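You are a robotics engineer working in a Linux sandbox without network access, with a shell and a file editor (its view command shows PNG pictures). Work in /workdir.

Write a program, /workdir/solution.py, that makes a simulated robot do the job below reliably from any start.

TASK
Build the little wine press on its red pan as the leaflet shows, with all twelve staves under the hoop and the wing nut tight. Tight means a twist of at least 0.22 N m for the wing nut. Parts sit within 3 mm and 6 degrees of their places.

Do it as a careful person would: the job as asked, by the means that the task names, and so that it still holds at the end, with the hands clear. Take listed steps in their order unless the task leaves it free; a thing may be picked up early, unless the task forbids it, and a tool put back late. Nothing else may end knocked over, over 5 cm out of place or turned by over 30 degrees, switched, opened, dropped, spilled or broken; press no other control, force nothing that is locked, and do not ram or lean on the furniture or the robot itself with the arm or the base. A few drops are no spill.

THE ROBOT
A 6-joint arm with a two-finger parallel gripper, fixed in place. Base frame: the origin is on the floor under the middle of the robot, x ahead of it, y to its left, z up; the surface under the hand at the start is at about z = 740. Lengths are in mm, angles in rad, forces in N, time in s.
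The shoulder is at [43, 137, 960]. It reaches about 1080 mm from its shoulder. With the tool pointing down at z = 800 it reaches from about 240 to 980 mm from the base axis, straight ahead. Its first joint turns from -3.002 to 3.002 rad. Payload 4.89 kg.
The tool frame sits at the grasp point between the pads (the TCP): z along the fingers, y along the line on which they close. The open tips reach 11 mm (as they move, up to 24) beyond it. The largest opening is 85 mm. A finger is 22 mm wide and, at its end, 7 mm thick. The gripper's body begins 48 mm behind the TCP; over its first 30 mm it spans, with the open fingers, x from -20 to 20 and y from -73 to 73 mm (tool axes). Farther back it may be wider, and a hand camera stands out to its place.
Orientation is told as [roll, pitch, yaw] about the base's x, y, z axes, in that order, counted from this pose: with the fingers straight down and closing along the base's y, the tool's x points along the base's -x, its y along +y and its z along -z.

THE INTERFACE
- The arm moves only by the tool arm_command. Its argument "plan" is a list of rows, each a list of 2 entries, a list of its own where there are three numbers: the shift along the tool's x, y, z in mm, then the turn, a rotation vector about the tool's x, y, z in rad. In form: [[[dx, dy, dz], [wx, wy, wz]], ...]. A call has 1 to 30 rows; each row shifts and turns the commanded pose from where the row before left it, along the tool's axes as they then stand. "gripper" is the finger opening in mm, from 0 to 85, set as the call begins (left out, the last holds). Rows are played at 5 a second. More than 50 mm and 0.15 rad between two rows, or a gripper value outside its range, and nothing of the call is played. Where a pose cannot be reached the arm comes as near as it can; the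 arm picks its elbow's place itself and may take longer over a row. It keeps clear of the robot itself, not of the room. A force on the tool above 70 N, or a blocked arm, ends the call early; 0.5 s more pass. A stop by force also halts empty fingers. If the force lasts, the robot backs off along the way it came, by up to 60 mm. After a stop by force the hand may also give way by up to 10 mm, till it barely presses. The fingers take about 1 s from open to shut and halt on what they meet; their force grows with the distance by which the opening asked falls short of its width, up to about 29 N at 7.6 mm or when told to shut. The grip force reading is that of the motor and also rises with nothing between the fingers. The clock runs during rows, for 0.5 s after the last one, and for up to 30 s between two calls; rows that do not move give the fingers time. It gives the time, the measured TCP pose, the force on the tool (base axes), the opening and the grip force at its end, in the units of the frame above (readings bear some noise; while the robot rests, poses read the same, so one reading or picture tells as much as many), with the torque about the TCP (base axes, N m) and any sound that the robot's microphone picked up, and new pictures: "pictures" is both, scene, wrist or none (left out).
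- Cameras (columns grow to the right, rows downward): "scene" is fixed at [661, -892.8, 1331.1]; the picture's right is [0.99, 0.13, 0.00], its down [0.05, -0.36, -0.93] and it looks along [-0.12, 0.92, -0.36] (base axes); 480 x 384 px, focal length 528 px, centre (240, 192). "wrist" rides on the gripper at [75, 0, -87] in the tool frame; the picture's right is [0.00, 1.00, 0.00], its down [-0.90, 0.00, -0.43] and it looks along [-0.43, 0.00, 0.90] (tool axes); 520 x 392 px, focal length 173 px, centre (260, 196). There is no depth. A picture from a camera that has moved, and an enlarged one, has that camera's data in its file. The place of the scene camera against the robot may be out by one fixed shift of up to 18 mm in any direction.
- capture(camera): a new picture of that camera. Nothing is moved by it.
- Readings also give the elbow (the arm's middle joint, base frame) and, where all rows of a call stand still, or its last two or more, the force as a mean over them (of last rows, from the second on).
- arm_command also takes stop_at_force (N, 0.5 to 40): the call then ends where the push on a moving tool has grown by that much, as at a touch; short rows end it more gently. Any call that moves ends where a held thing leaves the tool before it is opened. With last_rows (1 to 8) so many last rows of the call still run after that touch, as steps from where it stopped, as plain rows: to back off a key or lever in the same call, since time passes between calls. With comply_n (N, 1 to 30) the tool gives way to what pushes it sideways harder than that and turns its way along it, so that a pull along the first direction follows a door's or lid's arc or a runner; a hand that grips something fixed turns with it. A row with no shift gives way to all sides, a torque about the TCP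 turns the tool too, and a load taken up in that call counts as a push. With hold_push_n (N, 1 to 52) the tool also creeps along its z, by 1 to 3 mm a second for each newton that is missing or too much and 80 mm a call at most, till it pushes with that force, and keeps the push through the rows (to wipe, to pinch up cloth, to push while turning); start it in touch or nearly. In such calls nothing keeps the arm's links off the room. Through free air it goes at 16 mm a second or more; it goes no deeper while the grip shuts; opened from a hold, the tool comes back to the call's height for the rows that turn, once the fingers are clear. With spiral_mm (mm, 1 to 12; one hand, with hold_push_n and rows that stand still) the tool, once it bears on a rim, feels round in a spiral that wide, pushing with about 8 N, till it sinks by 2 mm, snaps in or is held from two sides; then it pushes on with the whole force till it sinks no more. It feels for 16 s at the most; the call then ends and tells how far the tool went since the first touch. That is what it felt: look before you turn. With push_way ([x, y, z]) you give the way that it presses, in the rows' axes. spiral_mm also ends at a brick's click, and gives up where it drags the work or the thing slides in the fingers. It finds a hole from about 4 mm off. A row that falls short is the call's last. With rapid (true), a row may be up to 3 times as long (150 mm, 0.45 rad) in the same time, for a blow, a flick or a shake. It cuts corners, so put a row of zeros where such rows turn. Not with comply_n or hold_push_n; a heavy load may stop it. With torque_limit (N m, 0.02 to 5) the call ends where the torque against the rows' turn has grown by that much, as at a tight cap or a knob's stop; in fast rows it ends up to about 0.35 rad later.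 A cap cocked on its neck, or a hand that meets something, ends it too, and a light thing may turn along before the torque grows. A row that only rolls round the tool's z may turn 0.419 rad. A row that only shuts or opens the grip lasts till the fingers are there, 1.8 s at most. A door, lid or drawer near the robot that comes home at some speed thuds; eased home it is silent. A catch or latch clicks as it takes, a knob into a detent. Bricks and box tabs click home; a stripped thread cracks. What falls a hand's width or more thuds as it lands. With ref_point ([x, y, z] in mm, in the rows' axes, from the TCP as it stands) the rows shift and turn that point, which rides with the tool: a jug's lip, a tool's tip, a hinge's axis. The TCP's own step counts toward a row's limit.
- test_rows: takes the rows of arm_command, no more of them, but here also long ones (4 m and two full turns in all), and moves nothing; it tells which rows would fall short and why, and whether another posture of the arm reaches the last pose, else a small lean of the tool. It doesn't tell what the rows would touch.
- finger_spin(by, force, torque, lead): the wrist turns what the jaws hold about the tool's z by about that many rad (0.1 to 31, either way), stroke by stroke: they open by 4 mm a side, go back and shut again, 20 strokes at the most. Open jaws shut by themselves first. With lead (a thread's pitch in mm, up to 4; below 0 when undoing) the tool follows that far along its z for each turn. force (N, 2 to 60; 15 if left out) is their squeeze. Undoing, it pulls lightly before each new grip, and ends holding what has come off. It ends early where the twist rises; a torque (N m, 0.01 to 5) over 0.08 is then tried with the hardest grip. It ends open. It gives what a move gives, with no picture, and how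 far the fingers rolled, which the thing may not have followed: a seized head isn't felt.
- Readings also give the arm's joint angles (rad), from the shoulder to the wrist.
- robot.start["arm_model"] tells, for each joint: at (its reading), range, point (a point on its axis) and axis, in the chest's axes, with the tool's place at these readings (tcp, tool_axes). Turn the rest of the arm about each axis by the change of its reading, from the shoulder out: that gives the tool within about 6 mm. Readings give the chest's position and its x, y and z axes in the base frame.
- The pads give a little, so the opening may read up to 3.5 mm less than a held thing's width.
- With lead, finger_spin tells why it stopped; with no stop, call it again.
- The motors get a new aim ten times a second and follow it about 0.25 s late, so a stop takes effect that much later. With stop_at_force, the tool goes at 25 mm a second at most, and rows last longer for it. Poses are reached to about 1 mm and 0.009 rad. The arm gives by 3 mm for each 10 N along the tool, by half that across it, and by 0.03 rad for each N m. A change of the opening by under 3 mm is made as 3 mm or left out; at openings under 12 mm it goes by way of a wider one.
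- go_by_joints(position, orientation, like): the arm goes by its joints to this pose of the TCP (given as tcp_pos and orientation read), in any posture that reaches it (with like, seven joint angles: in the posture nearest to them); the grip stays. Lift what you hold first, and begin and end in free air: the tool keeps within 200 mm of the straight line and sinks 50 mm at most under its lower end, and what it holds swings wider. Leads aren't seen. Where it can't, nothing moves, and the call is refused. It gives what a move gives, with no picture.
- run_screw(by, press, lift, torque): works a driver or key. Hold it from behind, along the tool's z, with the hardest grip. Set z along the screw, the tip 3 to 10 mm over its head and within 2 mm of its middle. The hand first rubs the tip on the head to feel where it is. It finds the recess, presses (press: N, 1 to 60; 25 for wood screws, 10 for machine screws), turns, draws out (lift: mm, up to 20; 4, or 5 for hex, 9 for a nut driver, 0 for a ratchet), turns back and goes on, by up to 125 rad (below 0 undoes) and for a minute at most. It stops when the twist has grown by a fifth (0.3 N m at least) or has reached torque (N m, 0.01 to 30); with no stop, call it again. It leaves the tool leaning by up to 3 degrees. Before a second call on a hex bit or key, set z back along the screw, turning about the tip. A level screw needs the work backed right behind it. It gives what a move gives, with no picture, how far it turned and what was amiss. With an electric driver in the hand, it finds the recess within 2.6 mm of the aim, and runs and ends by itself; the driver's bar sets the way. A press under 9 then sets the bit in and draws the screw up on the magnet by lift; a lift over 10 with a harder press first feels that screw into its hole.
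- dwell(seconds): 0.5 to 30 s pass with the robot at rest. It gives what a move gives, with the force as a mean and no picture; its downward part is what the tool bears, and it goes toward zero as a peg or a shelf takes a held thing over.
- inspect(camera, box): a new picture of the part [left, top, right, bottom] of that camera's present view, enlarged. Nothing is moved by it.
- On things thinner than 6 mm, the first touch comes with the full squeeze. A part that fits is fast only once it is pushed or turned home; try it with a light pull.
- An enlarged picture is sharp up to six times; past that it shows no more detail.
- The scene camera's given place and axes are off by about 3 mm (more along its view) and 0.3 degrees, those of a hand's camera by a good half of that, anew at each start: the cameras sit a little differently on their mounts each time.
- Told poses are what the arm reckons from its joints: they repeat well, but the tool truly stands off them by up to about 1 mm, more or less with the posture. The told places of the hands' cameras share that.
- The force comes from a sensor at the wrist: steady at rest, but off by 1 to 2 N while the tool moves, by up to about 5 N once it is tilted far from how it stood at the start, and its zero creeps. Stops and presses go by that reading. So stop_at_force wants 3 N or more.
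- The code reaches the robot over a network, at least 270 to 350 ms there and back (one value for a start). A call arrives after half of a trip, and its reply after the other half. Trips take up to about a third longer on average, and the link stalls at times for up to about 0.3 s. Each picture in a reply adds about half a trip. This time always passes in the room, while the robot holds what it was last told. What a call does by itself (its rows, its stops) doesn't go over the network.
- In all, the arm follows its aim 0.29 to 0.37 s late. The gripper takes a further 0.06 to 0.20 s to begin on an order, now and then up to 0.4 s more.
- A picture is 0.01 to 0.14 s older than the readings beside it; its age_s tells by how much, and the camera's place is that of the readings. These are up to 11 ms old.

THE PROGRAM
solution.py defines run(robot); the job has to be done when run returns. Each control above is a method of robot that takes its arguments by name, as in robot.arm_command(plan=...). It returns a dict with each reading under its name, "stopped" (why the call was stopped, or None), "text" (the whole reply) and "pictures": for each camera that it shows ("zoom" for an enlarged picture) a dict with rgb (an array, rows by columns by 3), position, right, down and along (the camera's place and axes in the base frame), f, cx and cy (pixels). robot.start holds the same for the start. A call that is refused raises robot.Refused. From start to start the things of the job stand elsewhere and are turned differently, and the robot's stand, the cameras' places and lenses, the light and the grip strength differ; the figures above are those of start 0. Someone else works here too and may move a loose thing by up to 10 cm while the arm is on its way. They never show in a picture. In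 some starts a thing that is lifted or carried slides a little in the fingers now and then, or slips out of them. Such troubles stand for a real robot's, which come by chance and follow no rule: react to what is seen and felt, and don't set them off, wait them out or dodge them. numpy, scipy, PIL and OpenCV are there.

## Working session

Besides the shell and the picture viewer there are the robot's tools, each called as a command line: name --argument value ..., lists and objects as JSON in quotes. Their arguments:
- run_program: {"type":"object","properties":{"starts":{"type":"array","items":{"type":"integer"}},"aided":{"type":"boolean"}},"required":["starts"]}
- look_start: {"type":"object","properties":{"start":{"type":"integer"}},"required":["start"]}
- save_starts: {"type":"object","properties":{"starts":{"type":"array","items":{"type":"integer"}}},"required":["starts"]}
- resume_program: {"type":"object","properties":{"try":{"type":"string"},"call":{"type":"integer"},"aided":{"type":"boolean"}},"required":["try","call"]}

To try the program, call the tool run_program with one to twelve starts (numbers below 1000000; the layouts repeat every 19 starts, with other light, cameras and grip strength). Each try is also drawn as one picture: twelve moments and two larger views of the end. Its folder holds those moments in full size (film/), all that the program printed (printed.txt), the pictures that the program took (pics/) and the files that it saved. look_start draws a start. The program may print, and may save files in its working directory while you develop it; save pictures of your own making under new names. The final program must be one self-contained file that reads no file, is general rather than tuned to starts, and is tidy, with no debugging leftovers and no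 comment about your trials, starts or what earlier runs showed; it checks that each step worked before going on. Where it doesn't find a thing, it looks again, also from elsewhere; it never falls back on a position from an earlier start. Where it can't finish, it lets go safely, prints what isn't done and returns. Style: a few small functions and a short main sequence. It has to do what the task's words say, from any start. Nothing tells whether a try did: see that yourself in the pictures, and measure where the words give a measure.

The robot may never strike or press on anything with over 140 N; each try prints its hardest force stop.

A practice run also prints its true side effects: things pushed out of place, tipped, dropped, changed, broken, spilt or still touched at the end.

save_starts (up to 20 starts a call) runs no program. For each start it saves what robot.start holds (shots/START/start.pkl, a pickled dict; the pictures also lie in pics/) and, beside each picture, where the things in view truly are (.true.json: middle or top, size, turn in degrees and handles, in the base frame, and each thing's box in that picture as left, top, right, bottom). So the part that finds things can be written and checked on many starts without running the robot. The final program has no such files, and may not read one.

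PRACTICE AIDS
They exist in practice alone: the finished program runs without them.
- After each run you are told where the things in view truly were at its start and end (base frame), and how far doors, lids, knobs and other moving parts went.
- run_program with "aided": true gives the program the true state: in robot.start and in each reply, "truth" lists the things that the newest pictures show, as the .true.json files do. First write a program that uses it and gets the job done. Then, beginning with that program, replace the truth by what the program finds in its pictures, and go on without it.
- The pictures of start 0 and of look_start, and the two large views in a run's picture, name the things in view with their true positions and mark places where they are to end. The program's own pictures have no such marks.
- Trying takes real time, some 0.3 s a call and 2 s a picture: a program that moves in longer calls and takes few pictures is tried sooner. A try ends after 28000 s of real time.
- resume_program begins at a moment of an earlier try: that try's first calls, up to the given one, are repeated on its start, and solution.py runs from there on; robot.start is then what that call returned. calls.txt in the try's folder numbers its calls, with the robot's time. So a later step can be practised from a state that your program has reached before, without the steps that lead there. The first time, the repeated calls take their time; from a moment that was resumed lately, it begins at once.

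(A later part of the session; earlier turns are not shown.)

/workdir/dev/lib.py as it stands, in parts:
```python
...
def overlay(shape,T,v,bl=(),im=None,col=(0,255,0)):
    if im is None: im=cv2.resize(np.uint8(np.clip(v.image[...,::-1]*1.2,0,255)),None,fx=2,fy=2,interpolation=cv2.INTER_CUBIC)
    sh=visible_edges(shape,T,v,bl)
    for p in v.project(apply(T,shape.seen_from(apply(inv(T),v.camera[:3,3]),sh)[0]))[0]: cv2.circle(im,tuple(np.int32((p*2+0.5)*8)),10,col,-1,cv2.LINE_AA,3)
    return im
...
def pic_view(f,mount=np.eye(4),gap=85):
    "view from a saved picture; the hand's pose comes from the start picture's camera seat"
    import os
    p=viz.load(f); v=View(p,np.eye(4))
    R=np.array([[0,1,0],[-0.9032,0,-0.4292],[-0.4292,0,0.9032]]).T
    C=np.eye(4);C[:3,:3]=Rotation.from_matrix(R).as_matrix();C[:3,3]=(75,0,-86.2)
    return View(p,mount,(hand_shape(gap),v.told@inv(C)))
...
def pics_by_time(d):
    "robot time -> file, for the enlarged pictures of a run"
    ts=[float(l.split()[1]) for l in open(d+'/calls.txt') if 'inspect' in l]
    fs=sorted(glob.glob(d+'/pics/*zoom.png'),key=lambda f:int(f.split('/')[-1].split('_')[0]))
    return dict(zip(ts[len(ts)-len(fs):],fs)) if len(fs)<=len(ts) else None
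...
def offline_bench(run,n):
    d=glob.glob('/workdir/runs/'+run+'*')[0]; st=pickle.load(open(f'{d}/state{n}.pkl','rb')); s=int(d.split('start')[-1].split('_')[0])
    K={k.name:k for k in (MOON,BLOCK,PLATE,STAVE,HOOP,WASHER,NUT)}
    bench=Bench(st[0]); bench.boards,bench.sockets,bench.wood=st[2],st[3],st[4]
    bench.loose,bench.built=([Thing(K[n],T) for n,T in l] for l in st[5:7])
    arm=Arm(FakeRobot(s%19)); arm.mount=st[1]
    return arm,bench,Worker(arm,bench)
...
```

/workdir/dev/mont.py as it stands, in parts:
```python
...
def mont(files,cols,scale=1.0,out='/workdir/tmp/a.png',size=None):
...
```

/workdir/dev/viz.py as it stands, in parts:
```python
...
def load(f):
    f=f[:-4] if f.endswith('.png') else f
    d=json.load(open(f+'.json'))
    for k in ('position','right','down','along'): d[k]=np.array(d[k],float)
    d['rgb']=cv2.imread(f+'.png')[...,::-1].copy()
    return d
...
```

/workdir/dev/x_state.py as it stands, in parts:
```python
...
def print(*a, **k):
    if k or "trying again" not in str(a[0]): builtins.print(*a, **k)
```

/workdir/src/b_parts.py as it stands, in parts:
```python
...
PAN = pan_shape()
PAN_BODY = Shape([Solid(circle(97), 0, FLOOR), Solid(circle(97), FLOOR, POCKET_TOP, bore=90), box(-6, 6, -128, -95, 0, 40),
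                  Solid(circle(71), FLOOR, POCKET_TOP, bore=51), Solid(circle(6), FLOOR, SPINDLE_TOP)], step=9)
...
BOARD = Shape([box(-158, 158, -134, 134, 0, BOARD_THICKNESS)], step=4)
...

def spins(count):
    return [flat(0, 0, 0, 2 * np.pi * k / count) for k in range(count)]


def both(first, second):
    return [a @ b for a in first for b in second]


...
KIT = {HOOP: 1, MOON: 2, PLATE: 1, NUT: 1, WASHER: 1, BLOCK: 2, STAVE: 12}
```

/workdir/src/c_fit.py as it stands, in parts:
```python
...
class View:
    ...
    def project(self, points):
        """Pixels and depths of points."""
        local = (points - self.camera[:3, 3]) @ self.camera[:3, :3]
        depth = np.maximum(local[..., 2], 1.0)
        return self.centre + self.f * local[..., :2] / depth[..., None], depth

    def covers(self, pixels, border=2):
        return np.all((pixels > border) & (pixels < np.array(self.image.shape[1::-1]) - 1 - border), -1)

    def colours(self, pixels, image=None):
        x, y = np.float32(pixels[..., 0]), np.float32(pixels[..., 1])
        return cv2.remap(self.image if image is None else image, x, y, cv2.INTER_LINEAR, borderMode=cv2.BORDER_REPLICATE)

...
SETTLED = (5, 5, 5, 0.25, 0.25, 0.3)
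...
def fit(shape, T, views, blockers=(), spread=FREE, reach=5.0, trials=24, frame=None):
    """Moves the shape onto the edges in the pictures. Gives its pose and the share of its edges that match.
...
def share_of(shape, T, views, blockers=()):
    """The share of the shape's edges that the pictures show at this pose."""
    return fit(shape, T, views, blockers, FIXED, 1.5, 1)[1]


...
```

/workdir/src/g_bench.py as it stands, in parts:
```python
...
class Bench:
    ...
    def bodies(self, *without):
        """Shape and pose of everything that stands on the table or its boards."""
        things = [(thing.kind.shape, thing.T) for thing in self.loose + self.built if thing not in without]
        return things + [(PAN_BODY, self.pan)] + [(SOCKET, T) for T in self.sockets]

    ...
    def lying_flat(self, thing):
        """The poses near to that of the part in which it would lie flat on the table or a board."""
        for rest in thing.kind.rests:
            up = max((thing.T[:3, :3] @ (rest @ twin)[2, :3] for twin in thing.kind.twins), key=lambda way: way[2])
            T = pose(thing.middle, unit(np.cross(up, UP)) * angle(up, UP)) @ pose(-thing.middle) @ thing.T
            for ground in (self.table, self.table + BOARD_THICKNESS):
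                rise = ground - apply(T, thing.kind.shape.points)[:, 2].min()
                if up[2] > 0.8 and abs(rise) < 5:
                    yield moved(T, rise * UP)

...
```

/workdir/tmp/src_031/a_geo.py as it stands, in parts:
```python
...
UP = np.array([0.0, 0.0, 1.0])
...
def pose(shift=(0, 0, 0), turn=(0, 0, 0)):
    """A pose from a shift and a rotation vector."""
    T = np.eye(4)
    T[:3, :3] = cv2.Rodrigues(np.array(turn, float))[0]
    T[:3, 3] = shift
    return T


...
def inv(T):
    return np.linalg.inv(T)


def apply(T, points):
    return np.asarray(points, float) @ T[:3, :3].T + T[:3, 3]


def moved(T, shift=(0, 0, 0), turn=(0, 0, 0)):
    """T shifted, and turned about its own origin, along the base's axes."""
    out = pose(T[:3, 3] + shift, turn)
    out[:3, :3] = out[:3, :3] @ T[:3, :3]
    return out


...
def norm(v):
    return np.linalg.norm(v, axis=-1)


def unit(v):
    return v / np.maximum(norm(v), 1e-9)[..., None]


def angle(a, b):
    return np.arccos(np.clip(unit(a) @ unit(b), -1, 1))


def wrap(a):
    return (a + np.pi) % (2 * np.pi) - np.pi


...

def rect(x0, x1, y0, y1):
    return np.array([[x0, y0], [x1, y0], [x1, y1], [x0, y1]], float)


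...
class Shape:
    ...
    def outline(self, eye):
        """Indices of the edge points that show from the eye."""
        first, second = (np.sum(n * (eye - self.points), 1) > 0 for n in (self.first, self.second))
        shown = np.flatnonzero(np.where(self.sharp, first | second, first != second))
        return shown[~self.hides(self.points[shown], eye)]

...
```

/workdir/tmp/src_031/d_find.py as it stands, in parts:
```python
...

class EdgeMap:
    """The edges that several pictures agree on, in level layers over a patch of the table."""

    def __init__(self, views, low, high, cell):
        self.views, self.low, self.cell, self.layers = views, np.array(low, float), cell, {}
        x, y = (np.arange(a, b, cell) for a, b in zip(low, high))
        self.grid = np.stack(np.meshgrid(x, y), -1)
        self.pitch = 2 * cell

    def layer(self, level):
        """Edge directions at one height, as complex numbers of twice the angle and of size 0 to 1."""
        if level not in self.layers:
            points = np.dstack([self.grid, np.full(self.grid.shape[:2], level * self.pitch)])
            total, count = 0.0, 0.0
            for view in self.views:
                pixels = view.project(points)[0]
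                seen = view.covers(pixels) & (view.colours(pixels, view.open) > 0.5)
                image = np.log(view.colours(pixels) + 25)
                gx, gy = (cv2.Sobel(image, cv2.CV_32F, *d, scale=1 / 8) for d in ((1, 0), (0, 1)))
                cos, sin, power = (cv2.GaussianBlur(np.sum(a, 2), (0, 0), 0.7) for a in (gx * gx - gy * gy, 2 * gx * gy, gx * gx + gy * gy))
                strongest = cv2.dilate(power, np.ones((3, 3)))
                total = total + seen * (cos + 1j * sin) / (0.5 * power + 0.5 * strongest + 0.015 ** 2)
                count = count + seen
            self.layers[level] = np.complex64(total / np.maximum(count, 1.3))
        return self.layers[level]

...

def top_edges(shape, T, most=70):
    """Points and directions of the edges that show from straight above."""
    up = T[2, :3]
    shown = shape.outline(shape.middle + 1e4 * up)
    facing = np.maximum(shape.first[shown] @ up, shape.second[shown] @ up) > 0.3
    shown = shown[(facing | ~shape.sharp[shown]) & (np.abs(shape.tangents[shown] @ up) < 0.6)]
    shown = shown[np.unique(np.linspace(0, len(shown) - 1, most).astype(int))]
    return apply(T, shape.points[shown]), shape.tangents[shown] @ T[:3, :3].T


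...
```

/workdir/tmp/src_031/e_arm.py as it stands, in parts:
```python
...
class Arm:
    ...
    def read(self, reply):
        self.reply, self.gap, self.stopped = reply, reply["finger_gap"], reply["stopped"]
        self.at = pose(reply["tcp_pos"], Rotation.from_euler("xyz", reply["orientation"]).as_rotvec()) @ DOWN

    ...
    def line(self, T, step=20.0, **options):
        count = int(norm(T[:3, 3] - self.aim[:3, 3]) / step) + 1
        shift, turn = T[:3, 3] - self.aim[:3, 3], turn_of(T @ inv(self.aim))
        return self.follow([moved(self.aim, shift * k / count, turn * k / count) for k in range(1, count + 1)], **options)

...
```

View /workdir/tmp/a.png

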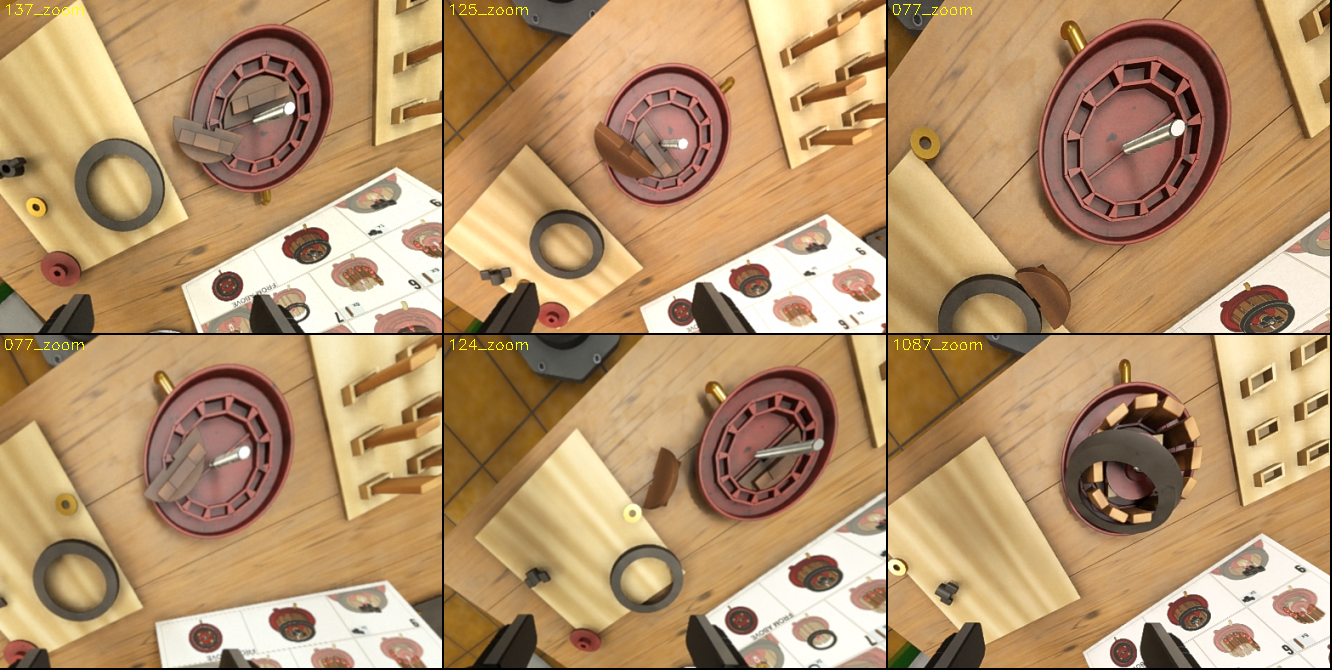

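```bash
cd /workdir && for d in runs/031* runs/032* runs/034*; do grep -H -B1 -A3 "slipped" $d/log.txt | grep -v "^--" | sed 's/runs\///; s/\/log.txt.//' | awk '/grip|held|MISHAP the part|candid|seen/' | cut -c1-118; done | head -52; echo; awk '$1>=1135 && $1<=1340' runs/034_start119/log.txt | cut -c1-150 | head -14
python3 - <<'EOF'
exec(open('/workdir/dev/lib.py').read())
d='/workdir/runs/034_start119'; m=pics_by_time(d); ts=[t for t in sorted(m) if 1138<t<1165]; print(ts)
mont([m[t] for t in ts[:3]],3,0.85)
EOF
```

```text
031_start117 806 grip 29.6 [0.5, 0.1, -1.0, 0.1, -0.2, -0.1]
031_start117 809 MISHAP the part slipped out of the fingers
031_start117 817 seen brass washer 0.43 [-0.4, -1.7, -0.2, 0.4, -0.1, 1.1]
031_start117 830 candidates [(0.75, 0.44, [801.0, 227.0, 752.0])]
031_start117 835 seen brass washer 0.88 [-0.1, -0.1, 0.3, 1.2, 0.2, -2.9]
031_start118 159 grip 72.0 [-0.3, 0.9, -0.5, -0.1, 0.0, -0.2]
031_start118 163 MISHAP the part slipped out of the fingers
031_start118 171 seen half-moon board 0.11 [-5.5, 0.4, -0.2, -0.1, -0.3, -1.6]
031_start118 185 candidates [(0.66, 0.49, [-108.0, -691.0, 762.0])]
031_start118 194 seen half-moon board 0.82 [-0.2, -0.1, 0.2, 0.2, -0.0, -0.0]
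031_start118 204 grip 72.0 [0.4, 0.2, -0.1, -0.2, -0.2, 0.1]
031_start118 207 MISHAP the part slipped out of the fingers
031_start118 216 seen half-moon board 0.17 [-2.6, -4.4, -0.6, 0.2, -0.3, -1.6]
031_start118 230 candidates [(0.68, 0.55, [-106.0, -691.0, 762.0])]
031_start118 239 seen half-moon board 0.82 [-0.3, -0.1, 0.3, -0.1, 0.1, 0.0]
031_start119 702 grip 12.0 [0.2, 0.0, -0.5, -0.2, 0.1, -0.1]
031_start119 706 MISHAP the part slipped out of the fingers
031_start119 715 seen oak stave 0.13 [0.9, 1.0, 0.0, -1.0, 0.6, -7.3]
031_start119 729 candidates [(0.73, 0.6, [482.0, 716.0, 745.0]), (0.58, 0.14, [524.0, 793.0, 750.0]), (0.55, 0.12, [59
031_start119 735 seen oak stave 0.74 [0.4, 0.2, -0.1, -0.3, 0.5, 0.6]
031_start120 190 grip 66.1 [0.6, -0.4, -0.1, 0.1, -0.1, 0.2]
031_start120 196 MISHAP the part slipped out of the fingers
031_start120 204 seen pale block 0.08 [1.4, -1.1, -0.1, 0.2, 0.0, 4.2]
031_start120 216 candidates [(0.87, 0.75, [474.0, -55.0, 747.0])]
031_start120 220 seen pale block 0.78 [-0.1, -0.0, 0.1, -0.1, 0.3, 0.0]
031_start120 500 grip 12.1 [-0.3, 0.5, -0.4, -0.1, -0.4, 0.0]
031_start120 505 MISHAP the part slipped out of the fingers
031_start120 512 seen oak stave 0.13 [-3.2, -3.8, 0.1, -0.7, -0.1, -5.5]
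031_start120 525 candidates [(0.72, 0.54, [741.0, -88.0, 744.0]), (0.57, 0.29, [806.0, -31.0, 746.0]), (0.48, 0.23, [7
031_start120 530 seen oak stave 0.76 [-1.1, 1.0, 0.4, -0.1, -0.4, -16.0]
031_start121 830 grip 19.2 [-0.1, 0.5, -2.1, -0.4, -0.3, -0.1]
031_start121 831 MISHAP the part slipped out of the fingers
031_start121 840 seen hoop 0.23 [-4.6, 1.8, -1.1, -0.8, 2.7, -0.5]
031_start121 854 candidates [(0.89, 0.89, [744.0, 365.0, 758.0]), (0.4, 0.17, [744.0, 365.0, 747.0])]
031_start121 860 seen hoop 0.85 [-0.0, 0.0, -0.0, 0.0, 0.0, -0.1]
032_start118 119 grip 21.9 [-0.2, 0.4, -0.3, -0.0, -0.1, 0.0]
032_start118 122 MISHAP the part slipped out of the fingers
032_start118 132 seen wing nut 0.42 [-1.3, 0.1, 2.2, 0.3, 1.7, 0.1]
032_start118 145 candidates [(0.78, 0.54, [98.0, -517.0, 761.0]), (0.78, 0.54, [98.0, -517.0, 761.0]), (0.77, 0.53, [9
032_start118 153 seen wing nut 0.91 [0.4, 1.7, -0.1, 0.8, -0.1, 0.2]
034_start119 224 grip 72.0 [0.5, 0.1, -0.7, 0.1, -0.0, -0.2]
034_start119 228 MISHAP the part slipped out of the fingers
034_start119 237 seen half-moon board 0.14 [1.4, 1.5, 0.4, -0.4, -0.6, 3.1]
034_start119 250 candidates [(0.71, 0.6, [727.0, -22.0, 761.0]), (0.41, 0.3, [732.0, -21.0, 767.0])]
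034_start119 260 seen half-moon board 0.85 [0.2, -0.2, 1.1, 0.1, -0.0, -0.0]
034_start1191009 grip 12.0 [-0.6, -0.2, -0.5, 0.2, -0.3, 0.0]
034_start1191012 MISHAP the part slipped out of the fingers
034_start1191020 seen oak stave 0.6 [3.2, -1.8, -0.1, 0.2, 1.6, -0.0]

1135 DROP oak stave 1 13 [407.88, 698.82, 847.09] in pan [-353.22, -12.92, 107.19]
1138 MISHAP dropped on purpose
1147 seen oak stave 0.14 [0.9, -1.1, -0.0, 0.0, 0.3, 7.0]
1162 candidates [(0.46, 0.35, [384.0, 726.0, 784.0]), (0.72, 0.2, [525.0, 790.0, 749.0]), (0.56, 0.18, [592.0, 621.0, 747.0])]
1168 seen oak stave 0.3 [1.4, 1.4, -0.8, -0.1, 1.7, 1.7]
1172 seen oak stave 0.32 [-3.4, 2.4, 0.0, 0.6, 0.4, 13.0]
1172 candidates [(0.43, 0.32, [407.0, 729.0, 773.0]), (0.45, 0.3, [363.0, 768.0, 789.0]), (0.43, 0.29, [365.0, 766.0, 790.0])]
1191 seen oak stave 0.46 [4.6, -4.8, -5.0, -0.3, 1.2, -20.6]
1194 seen oak stave 0.39 [0.7, -2.9, 3.0, -4.2, -0.2, -2.0]
1194 MISHAP it is not near where it was
1237 stock 0.75
1271 seen oak stave 0.48 [1.5, 5.8, -0.2, -0.1, 0.2, -0.0]
1284 candidates [(0.41, 0.32, [154.0, 522.0, 746.0]), (0.41, 0.26, [276.0, 416.0, 763.0])]
1290 seen oak stave 0.37 [0.1, -0.2, 0.1, 0.0, -0.1, 4.1]
[1147.0, 1153.3, 1156.4, 1159.3, 1162.8]
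```

View /workdir/tmp/a.png

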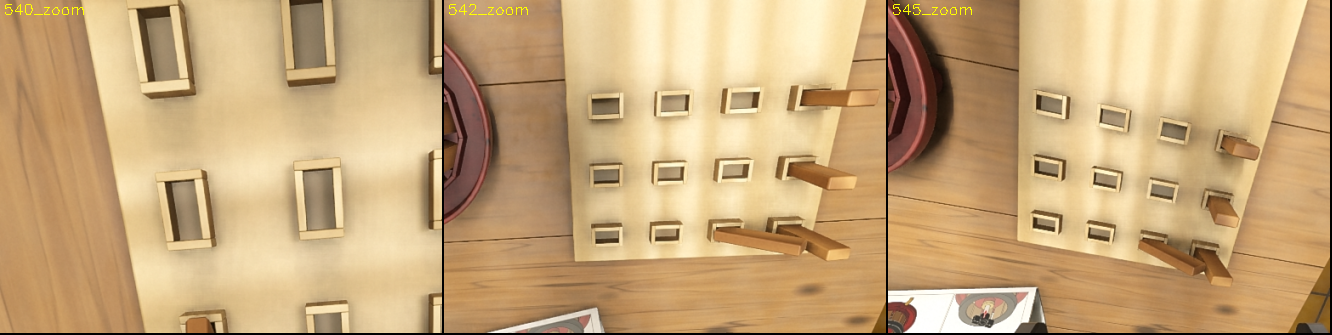

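```bash
cd /workdir && cat >> src/d_find.py <<'EOF'


def new_edges(view, known):
    """The picture's edges that are not those of known things, spread a little, as the cosine and sine of twice their angle."""
    cos, sin, power = gradients(view.image)
    field = -(cos + 1j * sin) / (0.5 * power + 0.5 * cv2.dilate(power, np.ones((3, 3))) + 0.025 ** 2)
    old = np.zeros((*field.shape, 2), np.float32)
    for shape, T in known:
        shown = shape.outline(apply(inv(T), view.camera[:3, 3]))
        starts, ends = (view.project(apply(T, shape.points[shown] + s * shape.tangents[shown]))[0] for s in (-2, 2))
        for a, b in zip(starts, ends):
            twice = 2 * np.arctan2(*(b - a)[::-1])
            if view.covers(a):
                cv2.line(old, np.int32(np.round(a)), np.int32(np.round(b)), (np.cos(twice), np.sin(twice)), 3)
    field *= cv2.erode(view.open, np.ones((7, 7))) * (old[..., 0] * field.real + old[..., 1] * field.imag <= 0.6 * np.abs(field))
    spread = cv2.GaussianBlur(np.float32(np.dstack([field.real, field.imag, np.abs(field)])), (0, 0), 2.2)
    return spread[..., :2] / np.maximum(spread[..., 2:], 0.25)


class EdgeCloud:
    """The new edges that several pictures agree on, in a block of space, for finding a part that lies anyhow."""
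    CELL, MARGIN = 4.5, 18
    WAYS = sphere(120)[:60]

    def __init__(self, views, known, low, high):
        self.grid = np.stack(np.meshgrid(*(np.arange(a, b, self.CELL) for a, b in zip(low, high)), indexing="ij"), -1)
        points, total, count = self.grid.reshape(len(self.grid), -1, 3), 0.0, 0.0
        for view in views:
            pixels = view.project(points)[0]
            field = (view.colours(pixels, new_edges(view, known)) @ (1, -1j)) * view.covers(pixels)
            slant, (right, down, along) = (pixels - view.centre) @ (1, 1j) / view.f, view.camera[:3, :3].T
            drawn = np.complex64(right + 1j * down - slant[..., None] * along)
            total = total + (np.complex64(field)[..., None, None] * drawn[..., None] * drawn[..., None, :]).real
            count = count + view.covers(pixels)
        total = (total / np.maximum(count, 0.7 * len(views))[..., None, None]).reshape(*self.grid.shape[:3], 9)
        self.support = [np.pad(np.int16(100 * total @ np.outer(way, way).ravel()), self.MARGIN) for way in self.WAYS]

    def search(self, shape, turns, count):
        """The best places for a shape that takes one of these turns about its middle, as (score, pose)."""
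        size = self.grid.shape[:3]
        best, which = np.zeros(size, np.float32), np.zeros(size, int)
        for k, T in enumerate(turns):
            points, tangents = top_edges(shape, T, 44, 0.95)
            total = np.zeros(size, np.int16)
            for (x, y, z), way in zip(self.MARGIN + np.int32(np.round(points / self.CELL)), np.abs(tangents @ self.WAYS.T).argmax(1)):
                total += self.support[way][x:x + size[0], y:y + size[1], z:z + size[2]]
            score = total * np.float32(0.01 / (np.sum(tangents[:, :2] ** 2) + 8))
            which[score > best] = k
            best = np.maximum(best, score)
        peaks = sorted(map(tuple, np.argwhere(best == ndimage.maximum_filter(best, 3))), key=lambda cell: -best[cell])
        return [(best[cell], moved(turns[which[cell]], self.grid[cell])) for cell in peaks[:count]]
EOF
python3 - <<'EOF'
p='/workdir/src/d_find.py'; s=open(p).read()
s=s.replace('''class EdgeMap:''','''def gradients(image):
    """How strongly the colour changes at each pixel: the cosine and sine of twice the direction times that, and itself."""
    gx, gy = (cv2.Sobel(np.log(image + 25), cv2.CV_32F, *way, scale=1 / 8) for way in ((1, 0), (0, 1)))
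    return [cv2.GaussianBlur(np.sum(a, 2), (0, 0), 0.7) for a in (gx * gx - gy * gy, 2 * gx * gy, gx * gx + gy * gy)]


class EdgeMap:''')
a=s.index('                image = np.log('); b=s.index('                strongest =')
s=s[:a]+'                cos, sin, power = gradients(view.colours(pixels))\n'+s[b:]
s=s.replace('def top_edges(shape, T, most=70):','def top_edges(shape, T, most=70, steepest=0.6):').replace('@ up) < 0.6)]','@ up) < steepest)]')
open(p,'w').write(s)
p='/workdir/src/a_geo.py'; s=open(p).read()
s=s.replace('''def rect(''','''def sphere(count):
    """Directions spread evenly all round, from the top down."""
    z = 1 - (2 * np.arange(count) + 1) / count
    return np.c_[np.sqrt(1 - z ** 2)[:, None] * np.c_[np.cos(2.4 * np.arange(count)), np.sin(2.4 * np.arange(count))], z]


def rect(''')
s=s.replace('''def wrap(a):
    return (a + np.pi) % (2 * np.pi) - np.pi
''','''def turn_onto(a, b):
    """The shortest turn that brings the direction a onto b."""
    return unit(np.cross(a, b)) * angle(a, b)
''')
open(p,'w').write(s)
p='/workdir/src/b_parts.py'; s=open(p).read()
s=s.replace('''

def spins(count):''','''
    def tumbled(self):
        """Turns all round, of like ones only one, with the part's middle at the origin."""
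        step = min(0.5, 13 / norm(self.shape.points - self.shape.middle).max())
        ups = [up for up in sphere(int(4 * np.pi / step ** 2)) if np.argmax([twin[:3, :3] @ up @ (0.9, 0.2, 0.4) for twin in self.twins]) == 0]
        return both(spins(int(2 * np.pi / step)), [pose(turn=turn_onto(up, UP)) @ pose(-self.shape.middle) for up in ups])


def spins(count):''',1)
open(p,'w').write(s)
p='/workdir/src/g_bench.py'; s=open(p).read()
s=s.replace("unit(np.cross(up, UP)) * angle(up, UP)","turn_onto(up, UP)")
open(p,'w').write(s)
EOF
grep -n "wrap(" src/*.py; cat >> dev/lib.py <<'EOF'
def drop_cases(run):
    "for each drop of a run: (tag, arm, bench, worker, thing, wide views, first survey)"
    d=glob.glob('/workdir/runs/'+run+'*')[0]; L=open(d+'/log.txt').read().splitlines(); m=pics_by_time(d); ts=sorted(m)
    for i,l in enumerate(L):
        if 'dropped on purpose' in l or 'slipped' in l:
            t=int(l.split()[0]); c=next((x for x in L[i:i+5] if 'candidates' in x),None)
            if not c: continue
            tc=int(c.split()[0]); arm,b,w=offline_bench(run,10000+t); name=' '.join(L[i+1].split()[2:4]) if 'seen' in L[i+1] else ''
            kind=[k for k in KIT if name.startswith(k.name)][0]
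            vs=[pic_view(m[x],arm.mount) for x in ts if t<x<=tc+1][1:]
            th=min((x for x in b.loose if x.kind is kind),key=lambda x:share_of(kind.shape,x.T,vs) if vs[0].covers(vs[0].project(x.middle)[0]) else 0.3+norm(x.middle-b.pan[:3,3])/1e4)
            yield f'{run}_{t}',arm,b,w,th,vs
def view_middle(vs,z):
    P=[]
    for v in vs:
        r=v.camera[:3,:3]@np.r_[(np.array(v.image.shape[1::-1])/2-v.centre)/v.f,1]; P.append(v.camera[:3,3]+r*(z-v.camera[2,3])/r[2])
    return np.mean(P,0)
EOF
cat > dev/t_cloud.py <<'EOF'
exec(open('/workdir/dev/lib.py').read())
ims=[]
for run in sys.argv[2:]:
  for tag,arm,b,w,th,vs in drop_cases(run):
    kind=th.kind; mid=view_middle(vs,b.table); t0=time.time()
    known=[(s,T) for s,T in b.bodies(th) if s is not PAN_BODY]+[(PAN,b.pan)]+[(BOARD,T) for T in b.boards]
    c=EdgeCloud(vs,known,mid-(200,200,0),mid+(200,200,165)); t1=time.time(); turns=kind.tumbled()
    pk=c.search(kind.shape,turns,25); t2=time.time()
    f=[(*fit(kind.shape,T,vs,b.bodies(th),SETTLED,8),i,s) for i,(s,T) in enumerate(pk)]; f.sort(key=lambda x:-x[1])
    print(tag[4:],kind.name[:6],len(turns),'t',round(t1-t0),round(t2-t1),round(time.time()-t2),[(i,round(float(s),2),round(float(sh),2),apply(T,kind.shape.middle).round().astype(int).tolist(),round(np.degrees(angle(T[:3,2],UP)))) for T,sh,i,s in f[:2]],round(float(pk[0][0]),2),round(float(pk[-1][0]),2),flush=True)
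    v=vs[0]; im=overlay(kind.shape,f[0][0],v); x,y=v.project(apply(f[0][0],kind.shape.middle))[0]*2
    im=cv2.getRectSubPix(im,(300,300),(x,y)); cv2.putText(im,tag[9:],(3,14),0,.5,(0,0,255),1); ims.append(im)
pickle.dump(ims,open(f'tmp/ims{sys.argv[1]}.pkl','wb'))
EOF
cat > dev/sheet.py <<'EOF'
import pickle,numpy as np,cv2,sys
ims=sum((pickle.load(open(f'/workdir/tmp/ims{k}.pkl','rb')) for k in '12'),[]); n=6
ims=[cv2.resize(i,(250,250),interpolation=cv2.INTER_AREA) for i in ims]; ims+=[ims[0]*0]*(-len(ims)%n)
cv2.imwrite('/workdir/tmp/a.png',np.vstack([np.hstack(ims[i:i+n]) for i in range(0,len(ims),n)]))
EOF
(python3 dev/t_cloud.py 1 034_start119 > tmp/p1.txt 2>&1 &) ; timeout 560 python3 dev/t_cloud.py 2 034_start114 034_start115 034_start120 034_start123 034_start125 > tmp/p2.txt 2>&1; cat tmp/p1.txt tmp/p2.txt
```

```text
start119_128 half-m 6291 t 2 43 2 [(22, 0.61, 0.29, [573, 513, 874], 70), (23, 0.61, 0.25, [565, 541, 855], 63)] 0.76 0.61
start119_228 half-m 6291 t 1 44 2 [(14, 0.57, 0.61, [730, -19, 741], 168), (12, 0.57, 0.31, [559, 224, 729], 78)] 0.65 0.56
start119_315 pale b 176 t 3 1 1 [(2, 0.81, 0.82, [323, 495, 757], 88), (4, 0.73, 0.43, [317, 501, 752], 43)] 0.83 0.61
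start119_393 pale b 176 t 2 1 2 [(0, 0.78, 0.87, [130, 612, 748], 90), (13, 0.59, 0.6, [178, 691, 738], 19)] 0.78 0.58
start119_512 red pl 90 t 3 1 2 [(22, 0.76, 0.77, [603, 438, 741], 76), (6, 0.83, 0.35, [648, 435, 780], 104)] 0.9 0.76
start119_590 oak st 777 t 1 4 2 [(12, 0.75, 0.51, [578, 494, 885], 91), (23, 0.71, 0.42, [590, 514, 831], 92)] 0.91 0.71
start119_801 oak st 777 t 1 4 1 [(24, 0.69, 0.59, [712, 408, 738], 89), (17, 0.71, 0.54, [584, 585, 746], 85)] 0.82 0.69
start119_1138 oak st 777 t 2 4 1 [(22, 0.81, 0.41, [602, 505, 767], 35), (20, 0.81, 0.41, [591, 572, 781], 60)] 0.91 0.8
start119_2634 oak st 777 t 1 4 1 [(21, 0.75, 0.38, [157, 717, 747], 65), (5, 0.79, 0.36, [474, 597, 872], 56)] 0.97 0.75
start119_2760 hoop 648 t 1 7 6 [(24, 0.58, 0.33, [594, 489, 821], 108), (18, 0.59, 0.3, [623, 489, 823], 111)] 0.66 0.58
start114_157 half-m 6291 t 2 45 3 [(14, 0.68, 0.31, [681, 275, 759], 142), (7, 0.69, 0.2, [545, 151, 748], 70)] 0.72 0.63
start114_257 half-m 6291 t 4 44 2 [(1, 0.82, 0.3, [686, 278, 753], 141), (2, 0.81, 0.29, [698, 271, 758], 102)] 0.82 0.59
start115_126 half-m 6291 t 3 50 2 [(11, 0.75, 0.43, [302, -545, 748], 41), (2, 0.78, 0.41, [306, -529, 750], 68)] 0.78 0.71
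start115_211 half-m 6291 t 1 42 2 [(21, 0.59, 0.28, [532, -546, 873], 67), (20, 0.59, 0.27, [537, -562, 887], 55)] 0.65 0.58
start120_125 half-m 6291 t 1 42 2 [(6, 0.71, 0.38, [774, -56, 763], 116), (15, 0.69, 0.37, [789, -63, 731], 72)] 0.77 0.67
start123_132 half-m 6291 t 1 44 2 [(20, 0.67, 0.27, [804, 100, 861], 59), (6, 0.72, 0.26, [780, 121, 852], 58)] 0.75 0.66
start125_129 half-m 6291 t 1 38 2 [(17, 0.73, 0.67, [424, -483, 755], 57), (20, 0.72, 0.43, [407, -486, 761], 133)] 0.81 0.71
start125_220 half-m 6291 t 1 44 2 [(22, 0.65, 0.21, [509, -539, 876], 72), (17, 0.67, 0.19, [511, -533, 860], 115)] 0.75 0.63
```

```bash
cd /workdir; ls; ls src dev; wc -l src/*.py
```

```text
__pycache__
dev
pics
runs
shots
solution.py
src
start0
tmp
dev:
base0.py
build.sh
dims.py
inhand.py
last.py
lib.py
mkres.py
mont.py
sheet.py
show.py
smoke.py
t_10.py
t_98.py
t_cloud.py
t_loc.py
t_loc2.py
t_nut.py
t_nut2.py
t_park.py
t_plan.py
t_survey.py
viz.py
x_a.py
x_b.py
x_drop.py
x_nut.py
x_r.py
x_state.py
x_survey.py

src:
a_geo.py
b_parts.py
c_fit.py
d_find.py
e_arm.py
f_pan.py
g_bench.py
h_plan.py
i_work.py
  197 src/a_geo.py
  125 src/b_parts.py
  155 src/c_fit.py
  122 src/d_find.py
  178 src/e_arm.py
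   59 src/f_pan.py
  176 src/g_bench.py
   75 src/h_plan.py
  362 src/i_work.py
 1449 total
```

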